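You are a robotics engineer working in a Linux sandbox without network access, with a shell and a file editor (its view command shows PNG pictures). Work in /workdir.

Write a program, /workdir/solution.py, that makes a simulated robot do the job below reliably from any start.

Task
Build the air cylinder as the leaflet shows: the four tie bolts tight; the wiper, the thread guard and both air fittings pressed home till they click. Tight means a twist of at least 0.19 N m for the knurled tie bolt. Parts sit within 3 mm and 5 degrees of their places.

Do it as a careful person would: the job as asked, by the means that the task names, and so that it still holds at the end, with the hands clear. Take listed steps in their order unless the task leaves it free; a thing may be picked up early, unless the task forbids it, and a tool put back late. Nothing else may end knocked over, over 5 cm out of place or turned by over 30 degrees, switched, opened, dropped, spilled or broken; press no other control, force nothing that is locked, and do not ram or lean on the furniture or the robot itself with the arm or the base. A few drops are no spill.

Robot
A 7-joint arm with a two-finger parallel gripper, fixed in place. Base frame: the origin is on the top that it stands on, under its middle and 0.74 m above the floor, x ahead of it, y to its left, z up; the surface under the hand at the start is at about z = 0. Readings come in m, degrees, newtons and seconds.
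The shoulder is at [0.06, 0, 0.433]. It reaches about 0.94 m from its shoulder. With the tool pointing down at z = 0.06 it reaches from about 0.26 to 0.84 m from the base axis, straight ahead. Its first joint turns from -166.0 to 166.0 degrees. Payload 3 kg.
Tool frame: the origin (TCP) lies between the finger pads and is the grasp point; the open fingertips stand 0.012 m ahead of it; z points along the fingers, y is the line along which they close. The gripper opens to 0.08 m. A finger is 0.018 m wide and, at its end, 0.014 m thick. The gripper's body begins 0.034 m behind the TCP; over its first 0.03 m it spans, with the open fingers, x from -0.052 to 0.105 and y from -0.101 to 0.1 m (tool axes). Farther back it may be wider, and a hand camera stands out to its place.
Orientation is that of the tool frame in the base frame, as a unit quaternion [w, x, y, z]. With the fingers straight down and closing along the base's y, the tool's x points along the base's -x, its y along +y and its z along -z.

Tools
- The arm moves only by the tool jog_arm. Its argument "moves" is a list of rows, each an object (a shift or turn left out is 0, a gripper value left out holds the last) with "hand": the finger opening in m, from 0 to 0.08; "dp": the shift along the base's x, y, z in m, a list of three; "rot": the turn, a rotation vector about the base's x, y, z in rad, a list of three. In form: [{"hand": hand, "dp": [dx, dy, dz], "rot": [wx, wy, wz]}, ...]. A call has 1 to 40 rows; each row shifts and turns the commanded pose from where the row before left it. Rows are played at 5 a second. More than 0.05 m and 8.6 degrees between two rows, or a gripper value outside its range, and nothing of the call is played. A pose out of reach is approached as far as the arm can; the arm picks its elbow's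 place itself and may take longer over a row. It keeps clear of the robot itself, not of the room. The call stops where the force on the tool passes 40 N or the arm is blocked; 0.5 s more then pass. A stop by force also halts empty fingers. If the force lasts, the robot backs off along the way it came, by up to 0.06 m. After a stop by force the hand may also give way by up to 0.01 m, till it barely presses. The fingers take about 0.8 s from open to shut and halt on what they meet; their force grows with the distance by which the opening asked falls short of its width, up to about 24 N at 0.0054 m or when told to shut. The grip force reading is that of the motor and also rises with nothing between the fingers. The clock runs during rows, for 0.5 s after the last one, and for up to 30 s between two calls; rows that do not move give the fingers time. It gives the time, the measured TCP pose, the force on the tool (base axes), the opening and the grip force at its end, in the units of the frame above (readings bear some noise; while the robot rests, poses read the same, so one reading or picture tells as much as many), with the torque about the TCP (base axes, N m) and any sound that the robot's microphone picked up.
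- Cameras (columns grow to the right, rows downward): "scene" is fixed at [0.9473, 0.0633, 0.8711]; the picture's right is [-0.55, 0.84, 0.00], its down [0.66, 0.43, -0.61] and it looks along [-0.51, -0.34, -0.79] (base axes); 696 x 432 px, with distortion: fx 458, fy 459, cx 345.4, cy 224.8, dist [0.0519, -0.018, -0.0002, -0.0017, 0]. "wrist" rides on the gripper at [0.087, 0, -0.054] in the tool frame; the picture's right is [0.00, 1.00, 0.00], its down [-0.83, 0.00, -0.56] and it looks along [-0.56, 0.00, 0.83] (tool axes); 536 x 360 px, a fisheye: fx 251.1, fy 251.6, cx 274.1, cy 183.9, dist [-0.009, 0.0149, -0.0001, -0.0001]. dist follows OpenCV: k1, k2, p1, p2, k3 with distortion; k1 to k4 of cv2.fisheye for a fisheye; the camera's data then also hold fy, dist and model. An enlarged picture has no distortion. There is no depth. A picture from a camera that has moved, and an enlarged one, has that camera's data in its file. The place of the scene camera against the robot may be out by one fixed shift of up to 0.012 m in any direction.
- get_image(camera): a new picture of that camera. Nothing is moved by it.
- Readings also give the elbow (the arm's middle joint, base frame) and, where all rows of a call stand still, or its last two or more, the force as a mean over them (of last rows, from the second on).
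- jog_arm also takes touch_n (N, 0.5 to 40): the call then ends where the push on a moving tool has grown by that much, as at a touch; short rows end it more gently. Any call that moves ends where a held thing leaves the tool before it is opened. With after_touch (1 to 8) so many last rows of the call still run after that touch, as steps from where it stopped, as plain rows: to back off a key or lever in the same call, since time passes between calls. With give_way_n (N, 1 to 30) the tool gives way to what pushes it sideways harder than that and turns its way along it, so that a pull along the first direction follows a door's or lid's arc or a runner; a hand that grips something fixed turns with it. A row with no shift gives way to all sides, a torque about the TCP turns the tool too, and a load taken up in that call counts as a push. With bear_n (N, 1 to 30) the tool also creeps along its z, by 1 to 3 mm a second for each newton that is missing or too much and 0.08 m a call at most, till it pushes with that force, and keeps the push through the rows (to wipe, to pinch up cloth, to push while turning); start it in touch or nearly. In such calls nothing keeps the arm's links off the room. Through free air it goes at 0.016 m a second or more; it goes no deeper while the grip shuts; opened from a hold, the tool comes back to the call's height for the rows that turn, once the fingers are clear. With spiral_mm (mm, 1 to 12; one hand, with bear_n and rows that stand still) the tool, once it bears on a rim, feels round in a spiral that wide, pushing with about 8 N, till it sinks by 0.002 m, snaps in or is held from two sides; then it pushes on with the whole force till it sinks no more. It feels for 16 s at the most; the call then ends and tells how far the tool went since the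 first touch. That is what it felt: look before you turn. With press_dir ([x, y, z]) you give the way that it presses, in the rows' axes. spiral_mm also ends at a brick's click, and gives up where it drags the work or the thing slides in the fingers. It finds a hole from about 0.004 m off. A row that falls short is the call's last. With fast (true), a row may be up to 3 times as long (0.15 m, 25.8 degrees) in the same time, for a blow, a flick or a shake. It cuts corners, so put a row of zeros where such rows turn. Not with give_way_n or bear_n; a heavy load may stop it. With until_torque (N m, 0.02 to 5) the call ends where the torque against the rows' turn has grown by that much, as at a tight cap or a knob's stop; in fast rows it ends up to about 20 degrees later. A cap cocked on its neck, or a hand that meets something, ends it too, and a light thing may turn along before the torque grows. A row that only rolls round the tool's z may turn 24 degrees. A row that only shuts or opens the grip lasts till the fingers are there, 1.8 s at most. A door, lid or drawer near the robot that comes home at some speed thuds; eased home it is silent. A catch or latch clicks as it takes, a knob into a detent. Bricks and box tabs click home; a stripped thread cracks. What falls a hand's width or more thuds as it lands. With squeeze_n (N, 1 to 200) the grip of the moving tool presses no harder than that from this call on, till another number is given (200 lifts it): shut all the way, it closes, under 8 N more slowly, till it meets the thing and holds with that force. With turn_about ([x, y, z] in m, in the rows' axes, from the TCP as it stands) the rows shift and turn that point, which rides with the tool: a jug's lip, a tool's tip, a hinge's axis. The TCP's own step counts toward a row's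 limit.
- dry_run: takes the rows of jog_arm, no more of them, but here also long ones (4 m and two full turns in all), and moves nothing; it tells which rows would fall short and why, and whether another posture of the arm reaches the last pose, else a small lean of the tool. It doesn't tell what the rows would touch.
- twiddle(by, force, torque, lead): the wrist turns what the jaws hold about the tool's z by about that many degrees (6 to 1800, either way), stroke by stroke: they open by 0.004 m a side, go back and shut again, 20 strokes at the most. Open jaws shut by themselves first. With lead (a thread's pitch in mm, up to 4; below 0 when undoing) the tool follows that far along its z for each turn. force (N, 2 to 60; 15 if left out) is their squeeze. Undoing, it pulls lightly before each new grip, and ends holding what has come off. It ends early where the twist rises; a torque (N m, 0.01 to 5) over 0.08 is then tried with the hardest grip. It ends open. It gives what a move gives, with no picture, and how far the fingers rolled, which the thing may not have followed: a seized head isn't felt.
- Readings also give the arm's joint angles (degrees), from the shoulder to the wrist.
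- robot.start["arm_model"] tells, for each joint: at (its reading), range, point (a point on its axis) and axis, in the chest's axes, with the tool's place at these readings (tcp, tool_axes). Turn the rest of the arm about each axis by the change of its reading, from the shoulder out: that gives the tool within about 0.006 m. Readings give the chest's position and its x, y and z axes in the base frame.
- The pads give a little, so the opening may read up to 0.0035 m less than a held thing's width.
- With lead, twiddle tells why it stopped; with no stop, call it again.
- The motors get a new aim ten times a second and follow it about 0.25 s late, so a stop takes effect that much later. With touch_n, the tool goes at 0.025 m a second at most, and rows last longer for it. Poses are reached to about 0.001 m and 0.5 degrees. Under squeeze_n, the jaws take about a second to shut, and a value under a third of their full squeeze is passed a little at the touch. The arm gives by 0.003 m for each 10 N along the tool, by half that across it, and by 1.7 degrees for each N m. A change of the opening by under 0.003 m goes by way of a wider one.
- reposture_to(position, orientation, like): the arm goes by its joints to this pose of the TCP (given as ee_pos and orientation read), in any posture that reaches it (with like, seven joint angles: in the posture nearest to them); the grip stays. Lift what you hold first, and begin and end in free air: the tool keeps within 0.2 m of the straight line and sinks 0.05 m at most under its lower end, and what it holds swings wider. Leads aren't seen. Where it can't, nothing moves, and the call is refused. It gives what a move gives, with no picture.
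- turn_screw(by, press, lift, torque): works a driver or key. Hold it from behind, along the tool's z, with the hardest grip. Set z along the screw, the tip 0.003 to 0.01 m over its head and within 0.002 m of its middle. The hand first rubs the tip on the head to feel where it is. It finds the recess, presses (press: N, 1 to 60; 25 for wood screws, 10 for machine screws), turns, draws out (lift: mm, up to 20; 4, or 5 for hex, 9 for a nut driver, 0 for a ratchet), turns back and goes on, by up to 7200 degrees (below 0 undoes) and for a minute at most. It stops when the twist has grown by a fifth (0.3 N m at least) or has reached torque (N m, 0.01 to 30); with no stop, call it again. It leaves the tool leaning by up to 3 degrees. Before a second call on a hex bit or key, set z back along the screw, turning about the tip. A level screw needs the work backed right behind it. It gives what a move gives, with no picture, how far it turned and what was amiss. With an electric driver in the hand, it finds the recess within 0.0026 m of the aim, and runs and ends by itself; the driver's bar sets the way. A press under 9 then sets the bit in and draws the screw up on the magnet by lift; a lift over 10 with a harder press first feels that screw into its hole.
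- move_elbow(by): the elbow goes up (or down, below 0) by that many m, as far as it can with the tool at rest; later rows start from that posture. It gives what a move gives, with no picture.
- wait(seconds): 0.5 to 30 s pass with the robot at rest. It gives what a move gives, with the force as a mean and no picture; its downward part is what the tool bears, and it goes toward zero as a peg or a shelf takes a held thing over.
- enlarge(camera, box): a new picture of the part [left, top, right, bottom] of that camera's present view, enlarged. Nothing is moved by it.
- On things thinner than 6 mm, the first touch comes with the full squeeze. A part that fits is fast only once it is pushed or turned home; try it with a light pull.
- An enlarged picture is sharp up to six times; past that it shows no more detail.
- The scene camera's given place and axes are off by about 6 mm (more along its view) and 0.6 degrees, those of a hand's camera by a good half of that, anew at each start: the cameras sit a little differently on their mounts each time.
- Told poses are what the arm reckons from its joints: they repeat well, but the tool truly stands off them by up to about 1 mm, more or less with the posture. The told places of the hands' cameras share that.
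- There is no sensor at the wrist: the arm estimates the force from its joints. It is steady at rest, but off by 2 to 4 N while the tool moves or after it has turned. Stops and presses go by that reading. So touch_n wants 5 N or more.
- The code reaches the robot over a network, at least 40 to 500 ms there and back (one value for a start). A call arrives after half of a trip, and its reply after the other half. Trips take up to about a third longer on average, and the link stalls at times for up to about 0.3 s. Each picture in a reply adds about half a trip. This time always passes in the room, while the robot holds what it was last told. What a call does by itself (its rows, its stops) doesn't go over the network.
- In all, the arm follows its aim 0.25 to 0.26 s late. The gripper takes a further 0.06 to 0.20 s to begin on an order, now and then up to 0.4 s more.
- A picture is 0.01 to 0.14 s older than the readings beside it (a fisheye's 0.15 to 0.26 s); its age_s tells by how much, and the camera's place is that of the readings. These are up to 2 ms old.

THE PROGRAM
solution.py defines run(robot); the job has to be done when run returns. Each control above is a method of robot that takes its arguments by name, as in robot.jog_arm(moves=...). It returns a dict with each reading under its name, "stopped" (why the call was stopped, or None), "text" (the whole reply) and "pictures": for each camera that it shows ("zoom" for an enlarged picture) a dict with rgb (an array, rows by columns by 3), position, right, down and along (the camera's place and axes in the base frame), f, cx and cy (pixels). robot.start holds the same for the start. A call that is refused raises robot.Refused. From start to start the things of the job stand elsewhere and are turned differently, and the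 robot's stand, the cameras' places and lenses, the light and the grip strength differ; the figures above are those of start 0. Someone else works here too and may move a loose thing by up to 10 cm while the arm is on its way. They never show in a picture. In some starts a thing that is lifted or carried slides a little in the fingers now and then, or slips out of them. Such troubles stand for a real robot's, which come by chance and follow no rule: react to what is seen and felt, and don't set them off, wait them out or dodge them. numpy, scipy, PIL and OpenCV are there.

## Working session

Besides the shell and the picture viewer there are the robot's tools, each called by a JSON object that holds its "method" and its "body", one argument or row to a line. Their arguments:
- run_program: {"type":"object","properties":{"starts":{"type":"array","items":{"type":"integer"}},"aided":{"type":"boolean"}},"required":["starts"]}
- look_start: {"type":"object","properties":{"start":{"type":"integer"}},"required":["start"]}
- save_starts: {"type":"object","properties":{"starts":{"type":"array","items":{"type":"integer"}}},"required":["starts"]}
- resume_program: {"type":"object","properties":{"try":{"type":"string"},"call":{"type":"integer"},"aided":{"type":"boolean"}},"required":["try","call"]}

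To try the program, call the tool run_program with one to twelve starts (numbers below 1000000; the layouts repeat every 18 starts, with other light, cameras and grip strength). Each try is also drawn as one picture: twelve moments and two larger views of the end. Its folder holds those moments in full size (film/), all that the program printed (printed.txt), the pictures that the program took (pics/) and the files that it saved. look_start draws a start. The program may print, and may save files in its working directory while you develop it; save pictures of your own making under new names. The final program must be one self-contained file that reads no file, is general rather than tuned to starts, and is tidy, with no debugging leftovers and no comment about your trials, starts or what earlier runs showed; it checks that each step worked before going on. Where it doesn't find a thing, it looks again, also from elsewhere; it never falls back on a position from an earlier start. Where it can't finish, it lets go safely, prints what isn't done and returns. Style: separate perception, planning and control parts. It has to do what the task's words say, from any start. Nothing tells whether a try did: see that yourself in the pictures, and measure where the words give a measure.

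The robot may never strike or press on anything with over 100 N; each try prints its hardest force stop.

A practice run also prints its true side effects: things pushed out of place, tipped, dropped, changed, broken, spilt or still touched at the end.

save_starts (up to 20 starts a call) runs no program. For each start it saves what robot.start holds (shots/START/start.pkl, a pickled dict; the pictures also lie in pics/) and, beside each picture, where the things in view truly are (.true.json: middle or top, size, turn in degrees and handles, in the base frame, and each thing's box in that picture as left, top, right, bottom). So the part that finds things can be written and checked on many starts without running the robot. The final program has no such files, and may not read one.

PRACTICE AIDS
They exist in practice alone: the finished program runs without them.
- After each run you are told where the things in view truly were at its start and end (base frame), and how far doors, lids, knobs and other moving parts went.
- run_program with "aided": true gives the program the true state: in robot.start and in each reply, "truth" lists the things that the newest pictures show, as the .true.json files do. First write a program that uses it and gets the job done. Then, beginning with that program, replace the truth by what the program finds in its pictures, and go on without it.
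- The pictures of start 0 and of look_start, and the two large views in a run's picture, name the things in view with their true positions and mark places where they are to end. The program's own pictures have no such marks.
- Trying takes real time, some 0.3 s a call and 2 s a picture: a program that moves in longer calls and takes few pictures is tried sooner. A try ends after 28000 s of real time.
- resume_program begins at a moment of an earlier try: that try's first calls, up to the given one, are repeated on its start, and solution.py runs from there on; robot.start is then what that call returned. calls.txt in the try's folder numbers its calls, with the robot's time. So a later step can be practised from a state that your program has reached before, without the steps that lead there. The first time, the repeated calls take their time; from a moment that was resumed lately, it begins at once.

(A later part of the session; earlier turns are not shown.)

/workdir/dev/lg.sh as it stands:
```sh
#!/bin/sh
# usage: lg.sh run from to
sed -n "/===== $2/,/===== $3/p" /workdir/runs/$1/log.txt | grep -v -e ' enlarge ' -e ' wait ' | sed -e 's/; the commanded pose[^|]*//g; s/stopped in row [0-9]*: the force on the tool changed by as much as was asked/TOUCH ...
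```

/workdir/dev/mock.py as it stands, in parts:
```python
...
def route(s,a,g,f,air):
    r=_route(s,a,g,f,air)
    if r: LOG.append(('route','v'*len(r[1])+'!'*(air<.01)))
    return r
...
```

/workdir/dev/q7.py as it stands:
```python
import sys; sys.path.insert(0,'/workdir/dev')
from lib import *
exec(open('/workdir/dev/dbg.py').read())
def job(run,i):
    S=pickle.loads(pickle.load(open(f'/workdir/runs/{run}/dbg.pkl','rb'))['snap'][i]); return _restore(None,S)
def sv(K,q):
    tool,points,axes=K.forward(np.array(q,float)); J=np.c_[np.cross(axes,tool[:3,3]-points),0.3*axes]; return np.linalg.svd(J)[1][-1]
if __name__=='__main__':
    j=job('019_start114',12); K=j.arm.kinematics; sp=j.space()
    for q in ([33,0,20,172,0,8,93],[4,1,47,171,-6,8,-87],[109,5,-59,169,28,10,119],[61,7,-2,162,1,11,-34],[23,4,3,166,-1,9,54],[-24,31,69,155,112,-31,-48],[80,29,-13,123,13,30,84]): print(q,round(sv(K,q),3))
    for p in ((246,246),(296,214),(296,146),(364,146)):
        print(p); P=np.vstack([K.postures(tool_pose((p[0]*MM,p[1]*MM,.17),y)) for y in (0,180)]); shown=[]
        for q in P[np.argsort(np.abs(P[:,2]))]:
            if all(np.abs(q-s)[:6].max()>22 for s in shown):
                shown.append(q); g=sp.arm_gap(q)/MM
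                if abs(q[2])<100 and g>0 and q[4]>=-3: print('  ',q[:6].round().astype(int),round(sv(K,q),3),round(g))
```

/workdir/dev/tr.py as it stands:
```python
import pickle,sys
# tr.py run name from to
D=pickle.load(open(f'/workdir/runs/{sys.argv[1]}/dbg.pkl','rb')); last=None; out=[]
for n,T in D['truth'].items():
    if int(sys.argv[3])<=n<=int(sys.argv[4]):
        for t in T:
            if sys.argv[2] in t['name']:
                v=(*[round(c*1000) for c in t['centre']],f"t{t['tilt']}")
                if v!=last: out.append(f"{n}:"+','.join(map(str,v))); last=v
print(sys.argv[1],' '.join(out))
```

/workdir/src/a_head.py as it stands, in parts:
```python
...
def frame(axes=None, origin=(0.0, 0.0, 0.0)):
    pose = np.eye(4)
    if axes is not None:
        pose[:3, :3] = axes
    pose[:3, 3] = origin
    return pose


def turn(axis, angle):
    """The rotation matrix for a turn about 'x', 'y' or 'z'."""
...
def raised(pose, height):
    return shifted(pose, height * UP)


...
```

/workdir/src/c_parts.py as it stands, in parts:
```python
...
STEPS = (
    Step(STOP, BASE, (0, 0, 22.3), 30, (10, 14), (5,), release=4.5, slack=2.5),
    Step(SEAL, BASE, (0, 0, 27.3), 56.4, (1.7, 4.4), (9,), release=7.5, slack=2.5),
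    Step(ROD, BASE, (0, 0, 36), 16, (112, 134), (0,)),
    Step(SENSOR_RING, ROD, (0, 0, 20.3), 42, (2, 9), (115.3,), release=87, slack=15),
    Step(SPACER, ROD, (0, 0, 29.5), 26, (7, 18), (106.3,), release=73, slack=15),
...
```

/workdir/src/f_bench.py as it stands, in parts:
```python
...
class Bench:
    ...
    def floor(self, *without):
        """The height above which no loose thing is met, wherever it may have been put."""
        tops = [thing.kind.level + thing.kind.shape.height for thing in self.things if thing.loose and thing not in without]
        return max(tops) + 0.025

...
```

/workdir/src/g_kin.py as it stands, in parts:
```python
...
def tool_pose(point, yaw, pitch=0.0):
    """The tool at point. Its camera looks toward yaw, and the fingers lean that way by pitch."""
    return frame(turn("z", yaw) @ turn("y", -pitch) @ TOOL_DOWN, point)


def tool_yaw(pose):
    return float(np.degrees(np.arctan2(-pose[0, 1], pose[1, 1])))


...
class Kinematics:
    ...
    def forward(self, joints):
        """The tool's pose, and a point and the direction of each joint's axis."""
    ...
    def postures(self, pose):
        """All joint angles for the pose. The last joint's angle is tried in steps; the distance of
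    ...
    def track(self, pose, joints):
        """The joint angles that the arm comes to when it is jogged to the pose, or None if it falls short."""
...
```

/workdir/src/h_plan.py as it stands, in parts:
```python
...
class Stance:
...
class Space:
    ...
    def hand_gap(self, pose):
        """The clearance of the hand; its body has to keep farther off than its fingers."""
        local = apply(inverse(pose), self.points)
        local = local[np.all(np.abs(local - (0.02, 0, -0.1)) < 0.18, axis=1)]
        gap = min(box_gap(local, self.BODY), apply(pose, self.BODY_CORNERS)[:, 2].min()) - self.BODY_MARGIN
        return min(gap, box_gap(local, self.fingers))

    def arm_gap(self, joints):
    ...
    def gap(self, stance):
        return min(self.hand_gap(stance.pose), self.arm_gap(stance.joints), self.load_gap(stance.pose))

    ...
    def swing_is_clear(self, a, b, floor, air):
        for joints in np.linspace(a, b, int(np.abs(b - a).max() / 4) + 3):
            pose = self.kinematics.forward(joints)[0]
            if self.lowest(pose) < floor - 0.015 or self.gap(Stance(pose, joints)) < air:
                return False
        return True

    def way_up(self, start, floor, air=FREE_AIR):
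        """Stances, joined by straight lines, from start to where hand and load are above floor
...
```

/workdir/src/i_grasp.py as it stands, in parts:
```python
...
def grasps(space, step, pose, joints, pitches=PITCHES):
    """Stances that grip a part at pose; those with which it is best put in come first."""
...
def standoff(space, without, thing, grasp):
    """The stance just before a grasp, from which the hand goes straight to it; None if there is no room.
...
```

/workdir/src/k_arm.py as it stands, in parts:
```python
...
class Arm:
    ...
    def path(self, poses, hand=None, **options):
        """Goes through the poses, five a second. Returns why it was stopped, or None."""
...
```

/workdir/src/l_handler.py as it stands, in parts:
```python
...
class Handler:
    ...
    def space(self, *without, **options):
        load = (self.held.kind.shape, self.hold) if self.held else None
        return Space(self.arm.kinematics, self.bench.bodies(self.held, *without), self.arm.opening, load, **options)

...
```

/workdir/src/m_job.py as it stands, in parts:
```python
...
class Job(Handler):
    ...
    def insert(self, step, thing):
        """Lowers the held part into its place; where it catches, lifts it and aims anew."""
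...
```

```bash
cd /workdir && dev/lg.sh 020_start131 "bronze" "bush proper" 210 | grep -v "mate\|turned" | cut -c1-200
```

```text
    ===== bronze rod bush 12
326 jog n=3 dp=[0.0,0.0,41.8] -> p=[478.5,-34.5,217.3] F=[1.7,0.4,-0.4] w=30.8
327 jog n=2 dp=[0.0,0.0,0.0] hand=38.8 -> p=[478.6,-34.5,217.3] F=[1.6,0.5,-0.4] w=38.8
328 swing -> p=[431.4,-83.0,209.5] F=[2.5,1.1,-2.7] w=38.8 q=[-8,0,-5,160,0,20,68]
331 jog touch_n=8 n=2 dp=[0.5,0.3,-34.5] -> p=[431.9,-82.8,175.2] F=[0.1,2.6,1.9] w=38.8
332 twiddle by=1800.0 force=60 torque=0.25 lead=1.0 -> p=[431.5,-83.4,174.1] F=[0.1,2.3,-0.2] w=37.8 q=[48,15,-52,156,41,18,118] | fingers rolled: 980.0 | strokes: 6
333 jog touch_n=8 n=2 dp=[0.4,0.8,-1.7] -> p=[432.3,-82.1,172.2] F=[0.0,-1.6,0.5] w=37.8
334 twiddle by=1100.80 force=60 torque=0.25 lead=1.0 -> p=[431.1,-83.4,170.0] F=[-0.4,0.3,0.3] w=37.8 q=[45,15,-49,156,42,18,118] | fingers rolled: 900.0 | strokes: 6
335 jog touch_n=8 n=2 dp=[0.8,0.8,0.1] -> p=[432.3,-82.9,169.8] F=[-0.3,-0.8,-0.6] w=37.8
336 twiddle by=200.80 force=60 torque=0.25 lead=1.0 -> p=[431.2,-83.5,168.8] F=[-1.2,-5.7,3.1] w=37.6 q=[10,9,-19,158,13,13,-19] | fingers rolled: 201.0 | strokes: 3
337 jog n=3 dp=[0.0,0.0,49.2] -> p=[431.3,-83.0,218.8] F=[-0.1,-3.0,2.4] w=37.6
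338 jog n=2 dp=[0.0,0.0,3.6] -> p=[431.6,-83.7,221.9] F=[0.6,-2.6,2.0] w=37.6
339 swing -> p=[431.3,12.8,218.1] F=[-1.5,-7.0,6.1] w=37.6 q=[6,-3,-4,161,-1,22,-77]
340 jog n=2 dp=[0.0,0.0,-8.5] -> p=[431.7,13.0,209.6] F=[-2.2,-7.3,5.1] w=37.6
342 jog touch_n=8 n=2 dp=[0.4,0.4,-34.4] -> p=[431.7,13.2,175.2] F=[0.2,0.6,-0.7] w=37.6
343 twiddle by=1800.0 force=60 torque=0.25 lead=1.0 -> p=[431.5,12.9,173.3] F=[2.2,6.7,-4.5] w=38.0 q=[55,11,-45,159,32,14,120] | fingers rolled: 1120.0 | strokes: 7
344 jog touch_n=8 n=2 dp=[0.4,0.6,-1.1] -> p=[432.6,14.2,172.1] F=[0.9,0.0,-0.2] w=38.0
345 twiddle by=1032.80 force=60 torque=0.25 lead=1.0 -> p=[432.0,13.1,170.3] F=[-0.7,2.0,-1.6] w=37.8 q=[51,11,-41,159,33,14,120] | fingers rolled: 900.0 | strokes: 6
346 jog touch_n=8 n=2 dp=[-0.1,0.4,-0.5] -> p=[431.8,14.3,170.4] F=[1.8,-0.8,-1.1] w=37.8
347 twiddle by=132.80 force=60 torque=0.25 lead=1.0 -> p=[431.4,12.5,170.6] F=[0.1,-1.9,0.8] w=37.8 q=[43,10,-35,160,25,14,80] | fingers rolled: 133.0 | strokes: 3
348 jog n=3 dp=[0.0,0.0,47.4] -> p=[431.9,12.1,217.7] F=[-0.3,-2.2,-0.2] w=37.8
349 swing -> p=[432.4,-82.5,217.8] F=[1.1,-1.9,-0.5] w=37.8 q=[-5,-1,-8,160,-1,22,88]
350 jog n=2 dp=[0.0,0.0,-14.0] -> p=[432.0,-82.6,203.7] F=[0.3,-1.9,0.9] w=37.8
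352 jog touch_n=8 n=2 dp=[-0.1,0.2,-34.6] -> p=[432.2,-82.3,169.7] F=[0.1,0.8,1.4] w=37.8
353 twiddle by=1800.0 force=60 torque=0.25 lead=1.0 -> p=[432.0,-83.2,169.1] F=[0.0,-3.0,3.7] w=37.8 q=[4,9,-14,158,10,13,-28] ! | fingers rolled: 89.0 | strokes: 3 | stopped: the twist at the wrist r
354 jog n=3 dp=[0.0,0.0,48.9] -> p=[431.0,-83.2,218.2] F=[0.1,-2.5,1.9] w=37.8
    seated 0.43 0.50 [-0.43 -0.25 -6.26] 24.24 0.0
356 jog n=2 dp=[0.0,0.0,3.4] -> p=[431.3,-83.3,221.3] F=[-1.1,-3.0,2.5] w=37.8
357 swing -> p=[431.5,13.0,239.4] F=[-0.5,-6.6,2.4] w=37.8 q=[3,-7,-1,161,0,26,-78]
358 jog n=2 dp=[0.0,0.0,-35.4] -> p=[431.8,13.2,203.9] F=[-2.0,-6.6,4.0] w=37.8
360 jog touch_n=8 n=2 dp=[-0.4,-0.1,-34.9] -> p=[431.3,13.2,169.2] F=[0.1,1.0,1.0] w=37.8
361 twiddle by=1800.0 force=60 torque=0.25 lead=1.0 -> p=[431.5,12.7,168.7] F=[0.5,-0.8,1.9] w=37.6 q=[-1,8,3,160,-2,12,-93] ! | fingers rolled: 32.0 | strokes: 2 | stopped: the twist at the wrist ros
362 jog n=3 dp=[0.0,0.0,49.3] -> p=[430.8,12.5,218.4] F=[-0.9,-0.2,2.0] w=37.6
    seated 0.58 0.40 [-0.35 -0.28 -5.7 ] 24.79 0.0
364 swing -> p=[536.2,17.3,399.3] F=[0.3,0.4,0.7] w=37.6 q=[-1,-10,3,135,0,55,-95]
365 swing -> p=[383.2,-35.6,217.6] F=[1.1,-0.4,0.2] w=37.6 q=[24,16,-36,138,-161,-30,-37]
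366 jog n=2 dp=[0.0,0.0,-8.5] -> p=[383.7,-35.2,209.7] F=[0.1,-1.9,1.5] w=37.6
368 jog touch_n=8 n=2 dp=[0.3,0.3,-34.5] -> p=[384.1,-35.0,174.9] F=[0.7,0.7,-0.2] w=37.6
369 twiddle by=1800.0 force=60 torque=0.25 lead=1.0 -> p=[383.0,-35.4,173.2] F=[1.3,2.7,-0.3] w=38.0 q=[42,32,-60,144,-121,-33,93] | fingers rolled: 1070.0 | strokes: 7
370 jog touch_n=8 n=2 dp=[0.9,0.6,-1.0] -> p=[383.9,-35.0,172.3] F=[-1.2,1.5,-0.8] w=38.0
371 twiddle by=1800.0 force=60 torque=0.25 lead=1.0 -> p=[383.7,-34.7,169.8] F=[-1.6,2.0,-2.7] w=37.6 q=[42,33,-60,144,-120,-33,93] | fingers rolled: 900.0 | strokes: 6
372 jog touch_n=8 n=2 dp=[0.2,-0.1,0.0] -> p=[383.7,-34.7,169.9] F=[-0.1,0.1,-0.1] w=37.6
373 twiddle by=1800.0 force=60 torque=0.25 lead=1.0 -> p=[383.4,-35.6,171.2] F=[-0.7,-1.0,2.1] w=37.6 q=[8,21,-18,138,-164,-23,-134] ! | fingers rolled: 425.0 | strokes: 7 | stopped: the twist at the 
374 jog n=3 dp=[0.0,0.0,46.8] -> p=[383.5,-35.3,218.0] F=[-0.6,-2.5,0.4] w=37.6
    seated 0.52 0.65 [-0.36 -0.09 -5.65] 24.84 0.0
376 jog n=3 dp=[35.1,19.2,1.0] -> p=[417.8,-16.1,218.7] F=[-0.3,-3.1,1.2] w=37.6
377 jog n=2 dp=[0.0,0.0,2.3] -> p=[419.1,-16.1,221.5] F=[-1.6,-3.3,0.9] w=37.6
378 swing -> p=[479.5,-35.4,209.4] F=[0.6,-2.8,1.2] w=37.6 q=[-1,5,-4,152,1,22,-175]
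381 jog touch_n=8 n=2 dp=[0.0,0.4,-34.1] -> p=[480.0,-34.9,175.3] F=[-1.3,-1.3,1.6] w=37.6
382 twiddle by=1800.0 force=60 torque=0.25 lead=1.0 -> p=[479.3,-35.5,171.2] F=[1.4,8.5,-5.5] w=38.2 q=[30,15,-30,151,26,18,116] | fingers rolled: 1210.0 | strokes: 7
383 jog touch_n=8 n=2 dp=[0.5,0.9,1.0] -> p=[480.0,-35.2,172.8] F=[-0.1,-0.9,1.5] w=38.2
384 twiddle by=1800.0 force=60 torque=0.25 lead=1.0 -> p=[479.9,-35.3,169.4] F=[-0.9,-0.2,0.4] w=38.0 q=[46,19,-43,149,39,21,118] | fingers rolled: 910.0 | strokes: 6
385 jog touch_n=8 n=2 dp=[-0.1,0.7,0.4] -> p=[479.8,-34.6,169.7] F=[-0.1,-0.3,0.8] w=38.0
386 twiddle by=1800.0 force=60 torque=0.25 lead=1.0 -> p=[480.1,-35.0,169.6] F=[-0.3,-5.2,2.7] w=38.0 q=[5,13,-8,152,6,16,-39] ! | fingers rolled: 42.0 | strokes: 2 | stopped: the twist at the wrist r
387 jog n=3 dp=[0.0,0.0,48.4] -> p=[480.0,-35.5,218.6] F=[1.7,-6.4,5.2] w=38.0
    seated 0.57 0.41 [ 0.19 -0.78 -5.39] 25.11 0.0
389 swing -> p=[432.0,-83.5,218.3] F=[0.3,-6.5,5.9] w=38.0 q=[1,-2,-14,160,0,22,-92]
390 jog n=2 dp=[0.0,0.0,-14.8] -> p=[431.5,-83.4,202.7] F=[0.2,-7.1,5.6] w=38.0
392 jog touch_n=8 n=2 dp=[0.0,0.7,-34.3] -> p=[431.2,-83.0,168.9] F=[-0.6,0.4,1.7] w=38.0
393 twiddle by=1800.0 force=60 torque=0.25 lead=1.0 -> p=[431.8,-82.9,169.0] F=[-1.7,-1.6,-0.2] w=37.6 q=[1,9,-12,159,9,12,-88] ! | fingers rolled: 1.0 | strokes: 2 | stopped: the twist at the wrist r
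394 jog n=3 dp=[0.0,0.0,49.0] -> p=[431.3,-82.8,218.1] F=[-0.4,-0.9,0.3] w=37.6
    seated 0.52 0.63 [-0.45  0.12 -6.83] 23.66 0.0
396 swing -> p=[431.2,13.1,218.1] F=[-2.7,-1.1,1.8] w=37.6 q=[10,-3,-8,162,-2,21,-77]
397 jog n=2 dp=[0.0,0.0,-14.2] -> p=[431.4,13.1,203.9] F=[-2.0,0.3,1.0] w=37.6
399 jog touch_n=8 n=2 dp=[0.4,0.4,-34.6] -> p=[431.1,12.9,169.1] F=[0.2,-0.4,0.3] w=37.6
400 twiddle by=1800.0 force=60 torque=0.25 lead=1.0 -> p=[431.4,12.8,169.1] F=[1.1,0.6,-0.7] w=37.6 q=[12,8,-9,160,6,12,-64] ! | fingers rolled: 2.0 | strokes: 2 | stopped: the twist at the wrist rose
401 jog n=3 dp=[0.0,0.0,48.9] -> p=[431.0,12.2,218.0] F=[-0.7,0.8,-1.1] w=37.6
    seated 0.57 0.40 [-0.2  -0.26 -5.8 ] 24.70 0.0
403 swing -> p=[383.2,-35.0,217.8] F=[0.8,1.9,-4.1] w=37.6 q=[32,-12,-45,169,-24,22,0]
404 jog n=2 dp=[0.0,0.0,-14.2] -> p=[383.6,-35.0,203.8] F=[-0.6,1.8,-2.0] w=37.6
406 jog touch_n=8 n=2 dp=[0.3,0.6,-34.6] -> p=[384.1,-33.9,169.8] F=[1.7,-1.8,-0.7] w=37.6
407 twiddle by=1800.0 force=60 torque=0.25 lead=1.0 -> p=[384.0,-35.8,170.4] F=[-4.3,-1.1,9.0] w=23.6 q=[48,5,-48,168,22,10,-6] STOPPED<the force on the tool passed its limit at 40 N| stops so far: 1,
408 jog n=2 dp=[0.0,0.0,0.0] hand=37.6 -> p=[384.0,-35.8,170.3] F=[0.5,2.0,-2.5] w=37.6 | stops so far: 1,the hardest at 40 N
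409 jog n=3 dp=[0.0,0.0,47.6] -> p=[383.9,-35.4,218.0] F=[-1.0,1.8,-2.5] w=37.6 | stops so far: 1,the hardest at 40 N
    SETBACK the hand was stopped while turning it
410 swing -> p=[383.6,-34.1,204.2] F=[1.9,0.7,-2.1] w=37.6 q=[33,-8,-45,169,-18,18,26] | stops so far: 1,the hardest at 40 N
413 jog touch_n=8 n=2 dp=[0.1,0.1,-34.5] -> p=[384.8,-34.6,169.2] F=[0.5,1.2,0.6] w=37.6 | stops so far: 1,the hardest at 40 N
414 twiddle by=1800.0 force=60 torque=0.25 lead=1.0 -> p=[382.2,-34.5,174.0] F=[-1.1,1.1,2.0] w=23.6 q=[44,3,-47,169,13,9,21] STOPPED<the force on the tool passed its limit at 40 N| stops so far: 2,th
415 jog n=2 dp=[0.0,0.0,0.0] hand=37.6 -> p=[382.3,-34.5,174.0] F=[-1.7,-0.5,0.5] w=37.6 | stops so far: 2,the hardest at 40 N
416 jog n=3 dp=[0.0,0.0,44.0] -> p=[382.2,-34.5,218.2] F=[0.0,-0.1,0.2] w=37.6 | stops so far: 2,the hardest at 40 N
    SETBACK the hand was stopped while turning it
417 swing -> p=[383.4,-34.4,217.9] F=[-0.3,-5.6,4.5] w=37.6 q=[33,-12,-46,169,-24,22,-159] | stops so far: 2,the hardest at 40 N
418 jog n=2 dp=[0.0,0.0,-14.2] -> p=[383.8,-34.4,204.3] F=[-2.0,-5.2,5.6] w=37.6 | stops so far: 2,the hardest at 40 N
420 jog touch_n=8 n=2 dp=[0.2,-0.4,-34.4] -> p=[384.3,-35.0,169.3] F=[0.8,0.6,-1.0] w=37.6 | stops so far: 2,the hardest at 40 N
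421 twiddle by=1800.0 force=60 torque=0.25 lead=1.0 -> p=[385.1,-35.8,169.5] F=[-4.4,-0.6,7.1] w=24.0 q=[44,5,-45,167,19,10,-183] STOPPED<the force on the tool passed its limit at 40 N| stops so far: 
422 jog n=2 dp=[0.0,0.0,0.0] hand=37.6 -> p=[385.1,-35.9,169.4] F=[-0.2,0.2,-1.4] w=37.8 | stops so far: 3,the hardest at 40 N
423 jog n=3 dp=[0.0,0.0,48.5] -> p=[385.3,-35.8,218.0] F=[0.0,1.7,0.0] w=37.8 | stops so far: 3,the hardest at 40 N
    SETBACK the hand was stopped while turning it
424 swing -> p=[383.6,-35.0,206.3] F=[1.7,0.3,-2.2] w=37.8 q=[34,-9,-46,169,-20,18,-132] | stops so far: 3,the hardest at 40 N
425 jog n=2 dp=[0.0,0.0,-2.9] -> p=[383.8,-35.1,204.1] F=[2.1,-0.4,-1.1] w=37.8 | stops so far: 3,the hardest at 40 N
427 jog touch_n=8 n=2 dp=[-0.2,-0.0,-34.6] -> p=[383.7,-34.7,169.3] F=[-1.1,2.0,2.2] w=37.8 | stops so far: 3,the hardest at 40 N
428 twiddle by=1800.0 force=60 torque=0.25 lead=1.0 -> p=[383.9,-35.5,169.1] F=[-0.6,0.4,-0.1] w=37.8 q=[40,5,-40,168,19,10,-157] ! | stops so far: 3,the hardest at 40 N | fingers rolled: 2.0 | stroke
429 jog n=3 dp=[0.0,0.0,48.9] -> p=[383.2,-35.1,217.5] F=[-2.0,2.6,-1.7] w=37.8 | stops so far: 3,the hardest at 40 N
    seated 0.57 0.41 [-0.47 -0.45 -5.41] 25.09 0.0
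431 jog n=2 dp=[0.0,0.0,2.9] -> p=[383.7,-34.8,220.5] F=[-1.3,2.2,-0.6] w=37.8 | stops so far: 3,the hardest at 40 N
432 swing -> p=[480.2,-35.6,218.1] F=[-1.3,1.3,0.5] w=37.8 q=[-4,4,0,152,0,24,-175] | stops so far: 3,the hardest at 40 N
433 jog n=2 dp=[0.0,0.0,-13.9] -> p=[479.8,-35.6,204.1] F=[0.8,1.0,-0.1] w=37.8 | stops so far: 3,the hardest at 40 N
435 jog touch_n=8 n=2 dp=[-0.2,0.7,-34.2] -> p=[480.3,-35.0,170.2] F=[-0.8,2.0,-0.5] w=37.8 | stops so far: 3,the hardest at 40 N
436 twiddle by=1800.0 force=60 torque=0.25 lead=1.0 -> p=[480.5,-35.6,170.3] F=[-1.1,0.7,1.1] w=37.6 q=[-3,12,-2,152,2,16,-161] ! | stops so far: 3,the hardest at 40 N | fingers rolled: 2.0 | strokes:
437 jog n=3 dp=[0.0,0.0,47.7] -> p=[479.9,-35.6,217.6] F=[-1.1,0.7,-1.1] w=37.6 | stops so far: 3,the hardest at 40 N
    seated 0.58 0.66 [-0.52 -0.8  -5.8 ] 24.70 0.0
    ===== bush proper
```

```bash
cd /workdir && cat > dev/q8.py <<'E'
import sys; sys.path.insert(0,'/workdir/dev')
from q7 import *
j=job('020_start143',12); K=j.arm.kinematics; a=j.arm
q=np.array([36,13,-42,157,33,16,105.]); p=K.forward(q)[0]; p=tool_pose((.4313,-.0829,.2189),tool_yaw(p)+10); q=K.track(p,q); print(q)
a.pose=a.aim=p; a.joints=q; a.opening=.0381
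sp=j.space(); print('gaps',sp.arm_gap(q),sp.hand_gap(p),'floor',j.bench.floor())
up=sp.way_up(a.stance,j.bench.floor()); print('up',up and [s.joints for s in up])
bolt=j.bench.parts[9]; wo=j.space(bolt,fold=168); st=grasps(wo,STEPS[9],bolt.pose,q,pitches=[0]); so=[s for s in (standoff(sp,wo,bolt,s) for s in st) if s]
print(len(st),len(so))
for s in so[:14]:
    w=sp.way_up(s,j.bench.floor()); print(s.joints.round(),round(s.strain),round(sp.gap(s)*1000),w and len(w), w and sp.swing_is_clear(up[-1].joints,w[-1].joints,.04,.006))
E
python3 dev/q8.py
```

```text
NoneTraceback (most recent call last):
  File "/workdir/dev/q8.py", line 6, in <module>
    sp=j.space(); print('gaps',sp.arm_gap(q),sp.hand_gap(p),'floor',j.bench.floor())
                               ~~~~~~~~~~^^^
  File "/workdir/src/h_plan.py", line 83, in arm_gap
    tool, points, axes = self.kinematics.forward(joints)
                         ~~~~~~~~~~~~~~~~~~~~~~~^^^^^^^^
  File "/workdir/src/g_kin.py", line 53, in forward
    for point, axis, angle in zip(self.points, self.axes, np.radians(joints - self.zero)):
                                                                     ~~~~~~~^~~~~~~~~~~
TypeError: unsupported operand type(s) for -: 'NoneType' and 'float'
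```

```bash
cd /workdir && sed -i 's/tool_yaw(p)+10/tool_yaw(p)-10/' dev/q8.py && python3 dev/q8.py; grep -n "^34[012]" runs/020_start143/calls.txt | cut -c1-300
```

```text
None
340:340 877.0 s twiddle
341:341 879.4 s jog_arm
342:342 910.7 s jog_armTraceback (most recent call last):
  File "/workdir/dev/q8.py", line 6, in <module>
    sp=j.space(); print('gaps',sp.arm_gap(q),sp.hand_gap(p),'floor',j.bench.floor())
                               ~~~~~~~~~~^^^
  File "/workdir/src/h_plan.py", line 83, in arm_gap
    tool, points, axes = self.kinematics.forward(joints)
                         ~~~~~~~~~~~~~~~~~~~~~~~^^^^^^^^
  File "/workdir/src/g_kin.py", line 53, in forward
    for point, axis, angle in zip(self.points, self.axes, np.radians(joints - self.zero)):
                                                                     ~~~~~~~^~~~~~~~~~~
TypeError: unsupported operand type(s) for -: 'NoneType' and 'float'
```

```bash
cd /workdir && cat > /tmp/t.py <<'E'
import sys; sys.path.insert(0,'/workdir/dev')
from q7 import *
j=job('020_start143',12); K=j.arm.kinematics
q=np.array([36,13,-42,157,33,16,105.]); p=K.forward(q)[0]; print(p[:3,3],tool_yaw(p),K.limits.T)
K.slack=lambda q:1
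for dy in (0,-10,10): print(dy,K.track(tool_pose((.4313,-.0829,.2189),tool_yaw(p)+dy),q))
print(tool_yaw(p@frame(turn('z',-10))))
E
python3 /tmp/t.py
```

```text
[ 0.43 -0.09  0.17] -142.23566290960017 [[-164.  -99. -164.    6. -164.  -33. -209.]
 [ 164.   99.  164.  174.  164.  179.  119.]]
0 [ 50.5   -3.92 -65.22 159.74  -9.48  22.19 136.4 ]
-10 [ 52.71  -4.26 -67.64 159.71 -10.47  22.25 147.1 ]
10 [ 48.4   -3.65 -62.93 159.76  -8.67  22.14 125.83]
-132.2356659450925
```

```bash
cd /workdir && sed -i 's/^q=np.array.*$/q=np.array([48.4,-3.65,-62.93,159.76,-8.67,22.14,115]); p=K.forward(q)[0]/' dev/q8.py && python3 dev/q8.py
```

```text
gaps 0.3639039699496853 0.026174396030734938 floor 0.086
up [array([ 48.4 ,  -3.65, -62.93, 159.76,  -8.67,  22.14, 115.  ])]
36 32
[  2.  -1.  -0. 161.  -0.  20. 102.] 3 22 1 True
[  2.  -1.  -0. 161.  -0.  20.  92.] 3 22 1 True
[  2.  -1.  -0. 161.  -0.  20.  82.] 3 22 1 True
[  2.  -1.  -0. 161.  -0.  20.  72.] 9 22 1 True
[  2.  -1.  -0. 161.  -0.  20.  62.] 11 22 1 True
[  2.  -1.  -0. 161.  -0.  20. -78.] 3 22 1 True
[  2.  -1.  -0. 161.  -0.  20. -88.] 3 22 1 True
[  2.  -1.  -0. 161.  -0.  20. -98.] 3 22 1 True
[  2.  -1.  -0. 161.  -0.  20. -58.] 11 22 1 True
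[   2.   -1.   -0.  161.   -0.   20. -108.] 9 22 1 True
[ 23.  -1. -22. 161.  -1.  20. 113.] 44 22 1 True
[   2.   -1.   -0.  161.   -0.   20. -118.] 11 22 1 True
[  2.  -1.  -0. 161.  -0.  20. -68.] 21 22 1 True
[  2.  -1.  -0. 161.  -0.  20.  52.] 42 22 1 True
```

```bash
cd /workdir && cat > /tmp/t.py <<'E'
import sys; sys.path.insert(0,'/workdir/dev')
from q7 import *
j=job('020_start143',12); K=j.arm.kinematics; a=j.arm; a.opening=.0381
j.bench.parts[8].pose=raised(j.bench.parts[8].pose,-.0055)
p=tool_pose((.4315,-.0831,.218),-132.2); sp=j.space()
bolt=j.bench.parts[9]; wo=j.space(bolt,fold=168)
P=K.postures(p); P=P[(P[:,0]>20)&(np.abs(P[:,4])<90)]
print(sp.hand_gap(p))
for q in P[np.argsort(P[:,0])][::3]:
    st=grasps(wo,STEPS[9],bolt.pose,q,pitches=[0]); so=[s for s in (standoff(sp,wo,bolt,s) for s in st) if s][:12]
    r=sp.route(Stance(p,q),so,j.bench.floor(),.02); r2=r or sp.route(Stance(p,q),so,.04,.006)
    print(q.round(),bool(r),bool(r2))
E
python3 /tmp/t.py; ls runs/020_start143/ runs/020_start143/film | head -30; tail -3 runs/020_start143/calls.txt
```

```text
0.021500000000000002
[  68.  -76.  -92.  152.  -85.   77. -188.] True True
[  69.  -55.  -93.  153.  -75.   58. -191.] True True
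[  70.  -45.  -93.  154.  -68.   49. -194.] True True
[  70.  -37.  -94.  154.  -63.   43. -197.] True True
[  70.  -32.  -93.  155.  -58.   38. -200.] True True
[  70.  -27.  -93.  156.  -53.   35. -203.] True True
[  70.  -24.  -93.  156.  -49.   32. -206.] True True
[ 84.  25. -87. 156.  51.  33.  84.] False False
[ 84.  22. -88. 157.  46.  31.  87.] False True
[ 84.  29. -87. 156.  55.  36.  81.] False False
[ 85.  32. -87. 155.  59.  39.  79.] False False
[ 85.  18. -89. 157.  41.  28.  91.] False True
[ 85.  38. -86. 154.  64.  43.  76.] False False
[ 85.  43. -87. 154.  67.  47.  74.] False False
[ 85.  15. -91. 158.  35.  26.  95.] False True
[ 86.  52. -87. 153.  73.  55.  71.] False False
[ 86.  61. -87. 153.  78.  63.  69.] False False
[ 86.  12. -93. 159.  29.  25.  99.] False True
[ 87.  11. -94. 159.  26.  24. 101.] True True
[ 89.   9. -96. 159.  22.  23. 104.] True True
[  91.    7. -100.  159.   18.   23.  107.] True True
[  95.    5. -104.  160.   14.   22.  110.] True True
[ 102.    4. -112.  160.    9.   22.  113.] True True
[ 117.    2. -128.  160.    5.   22.  116.] True True
runs/020_start143/:
calls.txt
dbg.pkl
film
film.png
log.txt
pics
printed.txt
solution.py

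runs/020_start143/film:
00_0s.png
01_26s.png
02_74s.png
03_96s.png
04_145s.png
05_184s.png
06_262s.png
07_336s.png
08_488s.png
09_602s.png
10_862s.png
11_911s.png
340 877.0 s twiddle
341 879.4 s jog_arm
342 910.7 s jog_arm
```

```bash
cd /workdir && dev/lg.sh 020_start142 "cylinder head" "zzz" 170 | head -60 | cut -c1-190; python3 dev/tr.py 020_start142 head 250 400; cat dev/show.py
```

```text
    ===== cylinder head 7
255 jog n=4 dp=[0.0,0.0,111.5] -> p=[282.9,329.8,224.0] F=[0.7,2.2,2.1] w=63.3
256 jog n=2 dp=[0.0,0.0,0.0] hand=50.0 -> p=[282.9,329.8,223.9] F=[0.4,2.3,2.2] w=50.1
257 jog n=4 dp=[0.0,0.0,90.0] -> p=[283.1,329.7,313.8] F=[-0.8,0.5,2.0] w=50.1
258 swing -> p=[306.2,278.6,308.8] F=[-3.2,0.5,1.0] w=50.1 q=[-85,27,127,157,-17,45,85]
261 jog n=8 dp=[-45.3,-132.5,-230.5] -> p=[260.3,146.3,78.1] F=[-1.2,1.7,2.8] w=50.1
    close look 0.72 [ 0.58 -0.23  0.61] 0.0 pitch -10.0
263 jog n=2 dp=[-0.5,0.3,-6.1] -> p=[260.0,146.0,71.8] F=[-2.2,2.4,2.4] w=50.1
264 jog touch_n=8 n=2 dp=[-4.2,2.1,-26.8] -> p=[255.4,148.5,44.8] F=[-0.2,-0.6,-1.5] w=50.1
265 jog n=2 dp=[0.0,0.0,0.0] hand=0.0 -> p=[255.5,148.7,44.9] F=[-0.4,0.3,-1.7] w=35.7
266 jog n=2 dp=[0.0,0.0,8.0] -> p=[255.2,148.2,52.6] F=[1.3,-1.4,-6.6] w=35.7
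267 jog n=9 dp=[55.7,42.3,166.3] -> p=[311.7,190.7,219.5] F=[1.2,-0.7,-5.5] w=35.7
268 swing -> p=[291.3,293.5,225.7] F=[1.3,1.4,-3.3] w=0.0 q=[27,-2,24,157,17,32,40] STOPPED<the held thing left the tool| stopped: the held thing left the tool
    SETBACK it slipped out of the fingers
269 swing -> p=[269.4,310.4,297.9] F=[-0.3,-1.8,1.4] w=0.0 q=[28,-19,30,159,15,39,105]
    candidate 0.75 223.04 180.0
272 swing -> p=[434.8,241.5,194.1] F=[0.3,-1.5,1.2] w=0.0 q=[32,11,1,148,0,22,93]
275 swing -> p=[434.6,243.4,194.7] F=[2.3,0.5,-3.1] w=0.0 q=[32,11,1,148,0,22,3]
    pinpoint [436.6  260.64  40.75] [(179,0.68,405),(179,0.68,405),(179,0.58,270),(179,0.68,405),(179,0.68,405),(179,0.58,270)]
278 jog n=2 dp=[0.0,0.0,22.5] -> p=[434.5,243.4,216.6] F=[0.4,1.0,-3.0] w=0.0
279 jog n=2 dp=[0.0,0.0,0.0] hand=50.0 -> p=[434.4,243.4,216.9] F=[1.1,0.6,-2.9] w=50.4
280 swing -> p=[460.6,265.2,189.3] F=[1.7,0.5,0.4] w=50.4 q=[34,21,-3,127,12,50,16]
283 jog n=4 dp=[0.0,0.0,-112.3] -> p=[460.5,264.2,77.6] F=[1.6,0.4,-1.5] w=50.4
    close look 0.62 [-0.2  -0.23  0.3 ] 179.04 pitch -19.99
285 jog n=2 dp=[-4.6,-0.8,-12.0] -> p=[455.7,263.8,65.1] F=[1.5,-0.7,-0.7] w=50.4
286 jog touch_n=8 n=3 dp=[-17.7,-2.3,-49.1] -> p=[450.5,263.6,49.2] F=[-0.2,-1.0,0.9] w=50.4 STOPPED<TOUCH| TOUCH
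    SETBACK the arm fell short (TOUCH
287 jog n=5 dp=[0.0,0.0,140.3] -> p=[449.7,263.5,189.7] F=[-1.2,1.6,-1.4] w=50.4
288 swing -> p=[399.0,223.9,297.5] F=[1.0,3.5,-2.2] w=50.4 q=[34,-11,0,154,0,38,4]
    candidate 0.68 192.95 180.0
291 swing -> p=[434.8,243.7,194.5] F=[-1.0,3.0,-2.7] w=50.4 q=[33,11,0,147,0,22,3]
294 swing -> p=[435.1,242.6,194.3] F=[-4.5,-1.8,0.9] w=50.4 q=[36,11,-2,147,1,22,92]
    pinpoint [436.99 261.56  40.75] [(179,0.66,386),(179,0.66,386),(179,0.57,255),(179,0.66,386),(179,0.66,386),(179,0.57,255)]
297 jog n=2 dp=[0.0,0.0,32.5] -> p=[434.2,243.2,226.9] F=[-4.3,-0.6,3.2] w=50.4
298 swing -> p=[413.3,264.8,228.9] F=[3.9,3.5,-5.0] w=50.4 q=[114,13,-75,156,-19,8,-111]
301 jog n=5 dp=[0.0,0.0,-152.6] -> p=[413.1,265.2,76.6] F=[3.4,4.1,-4.8] w=50.4
    close look 0.64 [ 0.64 -0.2   0.3 ] 179.25 pitch -20.00
303 jog n=2 dp=[5.0,-0.8,-11.9] -> p=[418.2,264.2,64.9] F=[3.4,4.1,-4.3] w=50.4
304 jog touch_n=8 n=3 dp=[17.6,-2.6,-49.0] -> p=[423.3,263.8,48.9] F=[1.0,0.3,0.8] w=50.4 STOPPED<TOUCH| TOUCH
    SETBACK the arm fell short (TOUCH
305 jog n=5 dp=[0.0,0.0,140.5] -> p=[424.6,263.0,189.2] F=[1.6,2.4,-1.6] w=50.4
306 swing -> p=[474.1,243.5,298.3] F=[0.9,2.3,0.0] w=50.4 q=[62,0,-31,140,0,39,-150]
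    candidate 0.72 209.81 180.0
309 swing -> p=[433.8,244.1,194.9] F=[0.9,-0.5,-0.8] w=50.4 q=[35,11,-2,148,1,22,-148]
312 swing -> p=[434.1,245.0,194.6] F=[-0.3,-0.4,-2.0] w=50.4 q=[35,11,-2,147,1,22,-58]
    pinpoint [437.34 262.18  41.1 ] [(180,0.69,379),(180,0.69,379),(179,0.57,238),(180,0.69,379),(180,0.69,379),(179,0.58,238)]
315 swing -> p=[436.0,262.7,189.9] F=[0.1,1.5,1.5] w=50.4 q=[30,14,10,142,-65,35,-44]
318 jog n=4 dp=[0.0,0.0,-114.7] -> p=[435.8,263.1,74.9] F=[2.6,1.7,-1.6] w=50.4
    close look 0.59 [ 0.63 -0.11  0.63] 179.53 pitch -29.99
320 jog n=2 dp=[0.6,-0.1,-11.1] -> p=[436.3,263.1,63.8] F=[2.5,0.1,-1.3] w=50.4
321 jog touch_n=8 n=3 dp=[0.0,0.0,-47.0] -> p=[437.1,262.7,49.7] F=[-1.6,-0.2,3.1] w=50.4 STOPPED<TOUCH| TOUCH
    SETBACK the arm fell short (TOUCH
322 jog n=5 dp=[0.0,0.0,140.3] -> p=[436.7,262.5,189.9] F=[-1.9,0.5,1.4] w=50.4
323 swing -> p=[415.2,209.6,297.1] F=[-5.9,-0.4,3.3] w=50.4 q=[29,-10,2,153,1,37,-30]
    candidate 0.73 244.83 180.0
326 swing -> p=[435.2,244.8,194.7] F=[-6.5,-1.4,5.2] w=50.4 q=[30,11,3,147,-2,22,-26]
329 swing -> p=[435.8,243.7,194.4] F=[-6.9,-2.3,6.5] w=50.4 q=[36,11,-2,148,1,21,62]
    pinpoint [437.76 261.85  41.11] [(180,0.68,374),(180,0.68,374),(180,0.58,233),(180,0.68,374),(180,0.68,374),(180,0.58,233)]
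332 swing -> p=[425.8,263.4,189.0] F=[-8.9,-2.0,4.2] w=50.4 q=[56,12,-20,151,-16,11,60]
335 jog n=4 dp=[0.0,0.0,-111.9] -> p=[426.0,263.7,76.7] F=[-7.7,-2.4,4.4] w=50.4
020_start142 250:247,133,21,t0 265:247,132,21,t0 266:247,132,28,t0 267:304,175,196,t0 268:372,295,61,t113 269:434,243,21,t180 286:434,243,20,t180 287:434,243,21,t180 304:435,244,21,t180 355:435,244,20,t180 356:435,244,21,t180 372:435,244,20,t180 373:435,244,21,t180 389:435,244,20,t180 390:435,244,21,t180
import sys; sys.path.insert(0,'/workdir/dev')
from lib import *
# show.py cols scale run:n,n,n run:n ...   (n- = no overlay)
ims=[]
for a in sys.argv[3:]:
    run,ns=a.split(':'); D,view=load(run)
    for t in ns.split(','):
        n=min(k for k in D['views'] if k>=int(t.rstrip('-'))); best={}
        for m,name,pose,sup,sh in D['fits']:
            if m==n and name and sup>=best.get(name,(0,))[0]: best[name]=(sup,pose)
        items=[] if t.endswith('-') else [(globals()[k].shape,p) for k,(s,p) in best.items()]
        ims.append(label(overlay(view(n),items,float(sys.argv[2])),f"{n} "+' '.join(f'{k[:5]}{s:.2f}' for k,(s,p) in best.items())))
mont(ims,'/workdir/pics/a.png',int(sys.argv[1]),1)
```

```bash
cd /workdir && dev/lg.sh 020_start130 "rod wiper" "red thread" 170 | grep "^  " | cut -c1-150; python3 dev/tr.py 020_start130 wiper 400 600;  dev/lg.sh 020_start138 "yellow end" "barrel seal" 170 | grep "^  " | head -50| cut -c1-130; python3 dev/tr.py 020_start138 "end stop" 40 200
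```

```text
    ===== rod wiper 13
    close look 0.57 [0.15 2.17 0.6 ] 0.0 pitch 25.00
    SETBACK it slipped out of the fingers
    candidate 0.77 135.80 180.0
    pinpoint [322.09  58.13  18.35] [(178,0.55,136),(178,0.55,135),(178,0.55,134),(178,0.55,136),(178,0.55,136),(178,0.55,135)]
    close look 0.48 [-1.02 -0.    0.88] 178.22 pitch -42.99
    hold 0.58 [ 0.57  0.11 -0.45] 137.01
    set down [ 89.79 409.02   0.  ] 105.00
    SETBACK it needs a new grip
    candidate 0.83 127.08 90.0
    pinpoint [ 86.41 424.98  22.06] [(91,0.66,138),(91,0.66,139),(91,0.66,138),(91,0.66,138),(89,0.28,-39)]
    close look 0.60 [-0.05 -1.38  0.57] 90.63 pitch 10.0
    hold 0.69 [ 0.4   0.29 -0.07] -80.50
    set down [ 89.79 409.02   0.  ] 88.61
    SETBACK it needs a new grip
    candidate 0.81 109.05 90.0
    pinpoint [ 90.1  420.02  22.11] [(90,0.63,109),(90,0.63,110),(90,0.63,109)]
    close look 0.50 [ 0.26 -0.02 -0.4 ] 89.52 pitch -10.0
    hold 0.62 [-0.67  0.15  9.51] 80.04
    set down [ 89.79 409.02   0.  ] 88.07
    SETBACK it needs a new grip
    candidate 0.83 125.32 90.0
    pinpoint [ 90.01 417.9   22.12] [(91,0.68,144),(91,0.68,148),(91,0.67,142),(91,0.68,144),(89,0.29,-35)]
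    close look 0.55 [-0.07 -1.35  1.85] 90.71 pitch -10.0
    hold 0.74 [-0.42  0.25  2.13] -99.58
    set down [ 89.79 409.02   0.  ] 91.81
    SETBACK it needs a new grip
    candidate 0.78 101.95 90.0
    pinpoint [ 95.67 419.86  22.04] [(90,0.63,109),(90,0.63,109),(90,0.63,109),(90,0.63,110),(90,0.63,110)]
    close look 0.58 [ 0.02 -1.11 -0.06] 89.70 pitch -48.00
    hold 0.69 [0.2  0.19 0.16] 41.76
    hold 0.63 [ 0.1   0.11 -0.04] 41.76
    mate 0.70 0.47 [-0.3  -0.2  -0.37] -0.13
    down [0.6  0.7  0.25]
    down [0.6  0.7  0.25]
    pressed 12 [0.6  0.7  0.25] 1
    ===== red thread guard 14
020_start130 400:191,7,9,t0 437:191,8,9,t0 438:191,8,17,t0 439:219,-56,39,t0 440:246,-119,295,t0 443:244,-87,210,t50 444:258,24,140,t79 446:320,58,9,t180 465:320,57,9,t180 466:320,58,17,t180 467:417,80,214,t180 468:417,80,215,t180 469:418,79,254,t180 470:90,409,276,t105 471:90,409,38,t105 472:90,409,23,t105 473:87,415,21,t90 493:87,414,21,t90 494:87,414,29,t90 495:87,414,227,t90 497:91,411,108,t88 498:90,410,36,t88 499:90,411,22,t88 500:90,410,22,t90 520:91,410,21,t90 521:91,410,30,t90 522:91,411,220,t89 524:90,410,111,t87 525:90,409,36,t87 526:90,409,22,t87 527:90,408,22,t90 547:91,408,21,t90 548:91,408,29,t90 549:90,408,224,t90 551:91,411,108,t92 552:91,410,36,t92 553:91,411,22,t92 554:92,411,21,t90 575:91,411,29,t90 576:91,411,227,t90 577:91,411,226,t90 579:306,453,271,t76 580:330,380,248,t0 581:330,380,209,t0 584:330,380,204,t0 585:330,380,158,t0
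    ===== yellow end stop 0
    close look 0.80 [-0.1  -0.98  0.41] 0.0 pitch -0.0
    SETBACK it slipped out of the fingers
    candidate 0.68 39.25 0.0
    pinpoint [678.67  72.28  -0.08] [(180,0.83,163),(0,0.83,163),(0,0.83,163),(180,0.83,163)]
    close look 0.80 [-0.48  0.18  0.89] 179.85 pitch 5.69e-08
    hold 0.83 [-0.16 -0.02  2.16] -0.41
    hold 0.76 [ 0.19 -0.   -0.11] 0.01
    mate 0.70 0.68 [-0.36 -0.34 -0.2 ] -0.17
    down [-0.37  0.18 11.23]
    down [-0.37  0.08 11.23]
    CAUGHT
    hold 0.77 [-0.01  0.    0.  ] -0.00
    mate 0.68 0.68 [-0.6  -0.33  0.16] -0.17
    down [-0.93  0.17 10.77]
    down [-0.83 -0.13 10.77]
    CAUGHT
    hold 0.77 [-0.02 -0.    0.01] -0.03
    mate 0.70 0.68 [-0.24 -0.36  0.07] -0.12
    down [-0.32 -0.25 11.14]
    down [-0.22 -0.35 11.14]
    CAUGHT
    hold 0.77 [ 0.01 -0.   -0.01] -0.01
    mate 0.71 0.69 [-0.55 -0.54  0.  ] -0.16
    down [ 0.58 -0.27 10.91]
    down [ 0.48 -0.17 10.91]
    CAUGHT
    hold 0.78 [-0.01  0.    0.01] -0.05
    mate 0.69 0.67 [-0.33 -0.17  0.14] -0.11
    down [-0.54 -0.43 11.07]
    down [-0.04 -0.83 10.77]
    CAUGHT
    hold 0.77 [ 0.01 -0.   -0.01] -0.00
    mate 0.68 0.68 [-0.55 -0.35  0.13] -0.17
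    down [ 0.38 -0.56 10.79]
    down [ 0.28 -0.26 10.59]
    CAUGHT
    SETBACK it did not go in
    hold 0.75 [-0.11 -0.01  0.08] -0.31
    mate 0.73 0.68 [-0.    0.37  0.32] 0.18
    down [-0.13 -0.28 10.82]
    down [-0.03 -0.18 10.82]
    CAUGHT
    hold 0.75 [ 0.04 -0.   -0.02] -0.22
    mate 0.75 0.68 [-0.16  0.23  0.21] 0.18
    down [-0.46 -0.62 10.85]
    down [-0.36 -0.72 10.85]
    CAUGHT
    hold 0.75 [ 0.    0.01 -0.  ] -0.23
    mate 0.73 0.68 [0.1  0.35 0.45] 0.19
020_start138 40:692,72,7,t0 53:693,71,7,t0 54:692,71,15,t0 55:678,72,7,t0 75:678,72,15,t0 76:678,72,210,t0 78:467,71,181,t1 79:467,71,56,t0 82:466,71,52,t0 83:466,71,40,t0 85:467,71,55,t0 88:466,71,52,t0 89:465,71,40,t0 90:466,71,40,t0 91:466,70,56,t0 92:467,70,56,t0 94:468,71,52,t0 95:467,71,40,t0 97:467,71,56,t0 98:468,71,56,t0 100:466,69,52,t0 101:466,69,40,t0 103:466,69,56,t0 106:466,71,52,t0 107:465,71,40,t0 108:466,71,40,t0 109:466,71,56,t0 112:468,69,52,t0 113:468,69,40,t0 114:468,70,40,t0 115:469,70,56,t0 116:468,70,182,t0 117:467,71,181,t0 118:467,71,56,t0 119:467,70,56,t0 121:467,71,52,t0 122:467,71,40,t0 124:467,71,56,t0 127:467,71,52,t0 128:466,71,40,t0 129:466,70,40,t0 130:467,71,56,t0 133:466,70,52,t0 134:466,70,40,t0 136:467,71,57,t0 138:467,71,56,t0 139:468,72,52,t0 140:468,72,40,t0 142:468,72,56,t0 145:468,70,52,t0 146:468,71,40,t0 148:468,71,56,t0 151:466,72,52,t0 152:467,72,40,t0 154:466,72,56,t0 155:466,72,181,t0 156:529,474,181,t0 157:528,474,22,t0 158:529,475,7,t0 180:529,475,14,t0 181:529,475,212,t0 183:466,72,182,t0 184:467,71,56,t0 187:467,71,52,t0 188:467,71,34,t0 189:467,71,29,t0
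```

```bash
cd /workdir && dev/lg.sh 020_start142 "stroke spacer" "bumper" 170 | grep "^  \|hand=0\|left" | cut -c1-150; python3 dev/tr.py 020_start142 spacer 100 240; grep -B3 -A8 "not where" runs/020_start1{33,34,41}/log.txt | grep "close look\|SETB" | cut -c1-140; dev/lg.sh 020_start135 "tie bolt 11" "bronze" | tail -9 | cut -c1-170
```

```text
    ===== stroke spacer 4
    close look 0.84 [0.98 0.15 0.55] 0.0 pitch 10.0
133 jog n=2 dp=[0.0,0.0,0.0] hand=0.0 -> p=[563.1,543.2,20.9] F=[-1.5,1.0,0.6] w=24.9
    SETBACK it slipped out of the fingers
136 jog n=6 dp=[0.0,0.0,176.1] -> p=[531.2,556.8,42.6] F=[-1.3,0.5,0.5] w=0.0 STOPPED<stopped in row 1: the held thing left the tool| stopped in row 1
    SETBACK it has left the fingers
    candidate 0.77 69.13 0.0
    pinpoint [534.23 550.55  -0.03] [(180,0.85,254),(0,0.85,254),(180,0.85,254),(0,0.85,254)]
    close look 0.81 [-0.08 -0.82  0.28] 179.79 pitch -9.99
157 jog n=2 dp=[0.0,0.0,0.0] hand=0.0 -> p=[534.7,550.5,16.3] F=[0.0,0.4,0.0] w=24.9
    hold 0.74 [-0.49 -0.15 -0.52] -10.35
162 swing -> p=[378.9,444.1,236.8] F=[-1.4,0.5,0.2] w=0.0 q=[54,20,1,120,-5,49,-14] STOPPED<the held thing left the tool| heard: thud | stopped: the h
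    SETBACK it slipped out of the fingers
    candidate 0.75 52.44 0.0
    pinpoint [487.21 547.68   0.02] [(180,0.79,225),(0,0.79,224),(180,0.79,225),(180,0.79,224)]
    close look 0.86 [-0.63 -0.09  0.37] 179.86 pitch 2.71e-08
181 jog n=2 dp=[0.0,0.0,0.0] hand=0.0 -> p=[485.9,547.3,14.3] F=[0.9,-0.7,0.3] w=24.9
183 jog n=10 dp=[0.0,0.0,196.0] -> p=[486.0,548.2,179.9] F=[1.5,0.7,4.8] w=0.0 STOPPED<stopped in row 9: the held thing left the tool| stopped in row 
    SETBACK it slipped out of the fingers
    candidate 0.81 76.89 0.0
    pinpoint [482.27 557.37  -0.01] [(180,0.85,255),(0,0.85,255),(180,0.85,254),(180,0.85,255)]
    close look 0.78 [ 0.52 -0.74  0.73] 179.81 pitch 6.86e-08
203 jog n=2 dp=[0.0,0.0,0.0] hand=0.0 -> p=[482.5,557.2,14.4] F=[-0.1,-0.6,-2.1] w=25.2
    hold 0.78 [ 0.01 -0.11 -0.05] -0.35
    hold 0.77 [-0.15 -0.01  0.16] -0.41
    mate 0.76 0.89 [0.34 0.35 0.12] 0.0
    down [ 0.25  0.37 73.14]
    down [ 0.25  0.37 73.14]
    seated 0.74 0.72 [0.38 0.54 0.53] 66.03 0.0
    ===== bumper ring 5
020_start142 100:562,542,9,t0 134:562,542,18,t0 135:535,550,9,t0 157:534,550,9,t0 158:535,550,17,t0 159:516,557,76,t0 160:516,558,214,t0 162:486,547,9,t0 182:486,546,17,t0 183:482,557,9,t0 204:482,557,17,t0 205:482,557,213,t0 207:280,331,218,t0 208:279,331,208,t0 211:280,332,204,t0 212:280,332,147,t0 213:280,331,74,t0 232:280,332,74,t0 233:280,331,74,t0
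runs/020_start133/log.txt-    close look 0.00682188243173201 [ 2.86  1.79 -0.01] 0.0 pitch -0.0
runs/020_start133/log.txt:    SETBACK it is not where it was seen
runs/020_start134/log.txt-    close look 0.023031028010169194 [-4.32 -2.27  0.02] 0.0 pitch -0.0
runs/020_start134/log.txt:    SETBACK it is not where it was seen
runs/020_start141/log.txt-    close look 0.03299345262571827 [ 3.21 -4.39 -0.05] 0.0 pitch -0.0
runs/020_start141/log.txt:    SETBACK it is not where it was seen
    hold 0.70 [-2.42 -1.19 -1.04] -0.31
    mate 0.70 0.71 [-0.35  0.11 -0.  ] 0.76
289 jog n=2 dp=[1.0,-0.4,-4.6] -> p=[463.0,-262.6,303.8] F=[-0.3,0.9,0.4] w=23.5
290 jog touch_n=7 n=18 dp=[0.0,0.0,-131.3] -> p=[464.2,-263.4,177.3] F=[0.8,-0.5,-1.1] w=23.5 STOPPED<stopped in row 15: the force on the tool passed its limit at 40 N| s
    down [ 1.15 -0.66  1.29]
    down [ 1.15 -0.66  1.29]
291 jog n=2 dp=[0.0,0.0,0.0] hand=30.5 -> p=[464.0,-263.3,177.4] F=[0.9,-0.6,-0.4] w=30.5 | stops so far: 1,the hardest at 40 N
    seated 0.55 0.44 [-0.35 -0.19  0.29] 30.78 0.0
    ===== bronze rod bush 12
```

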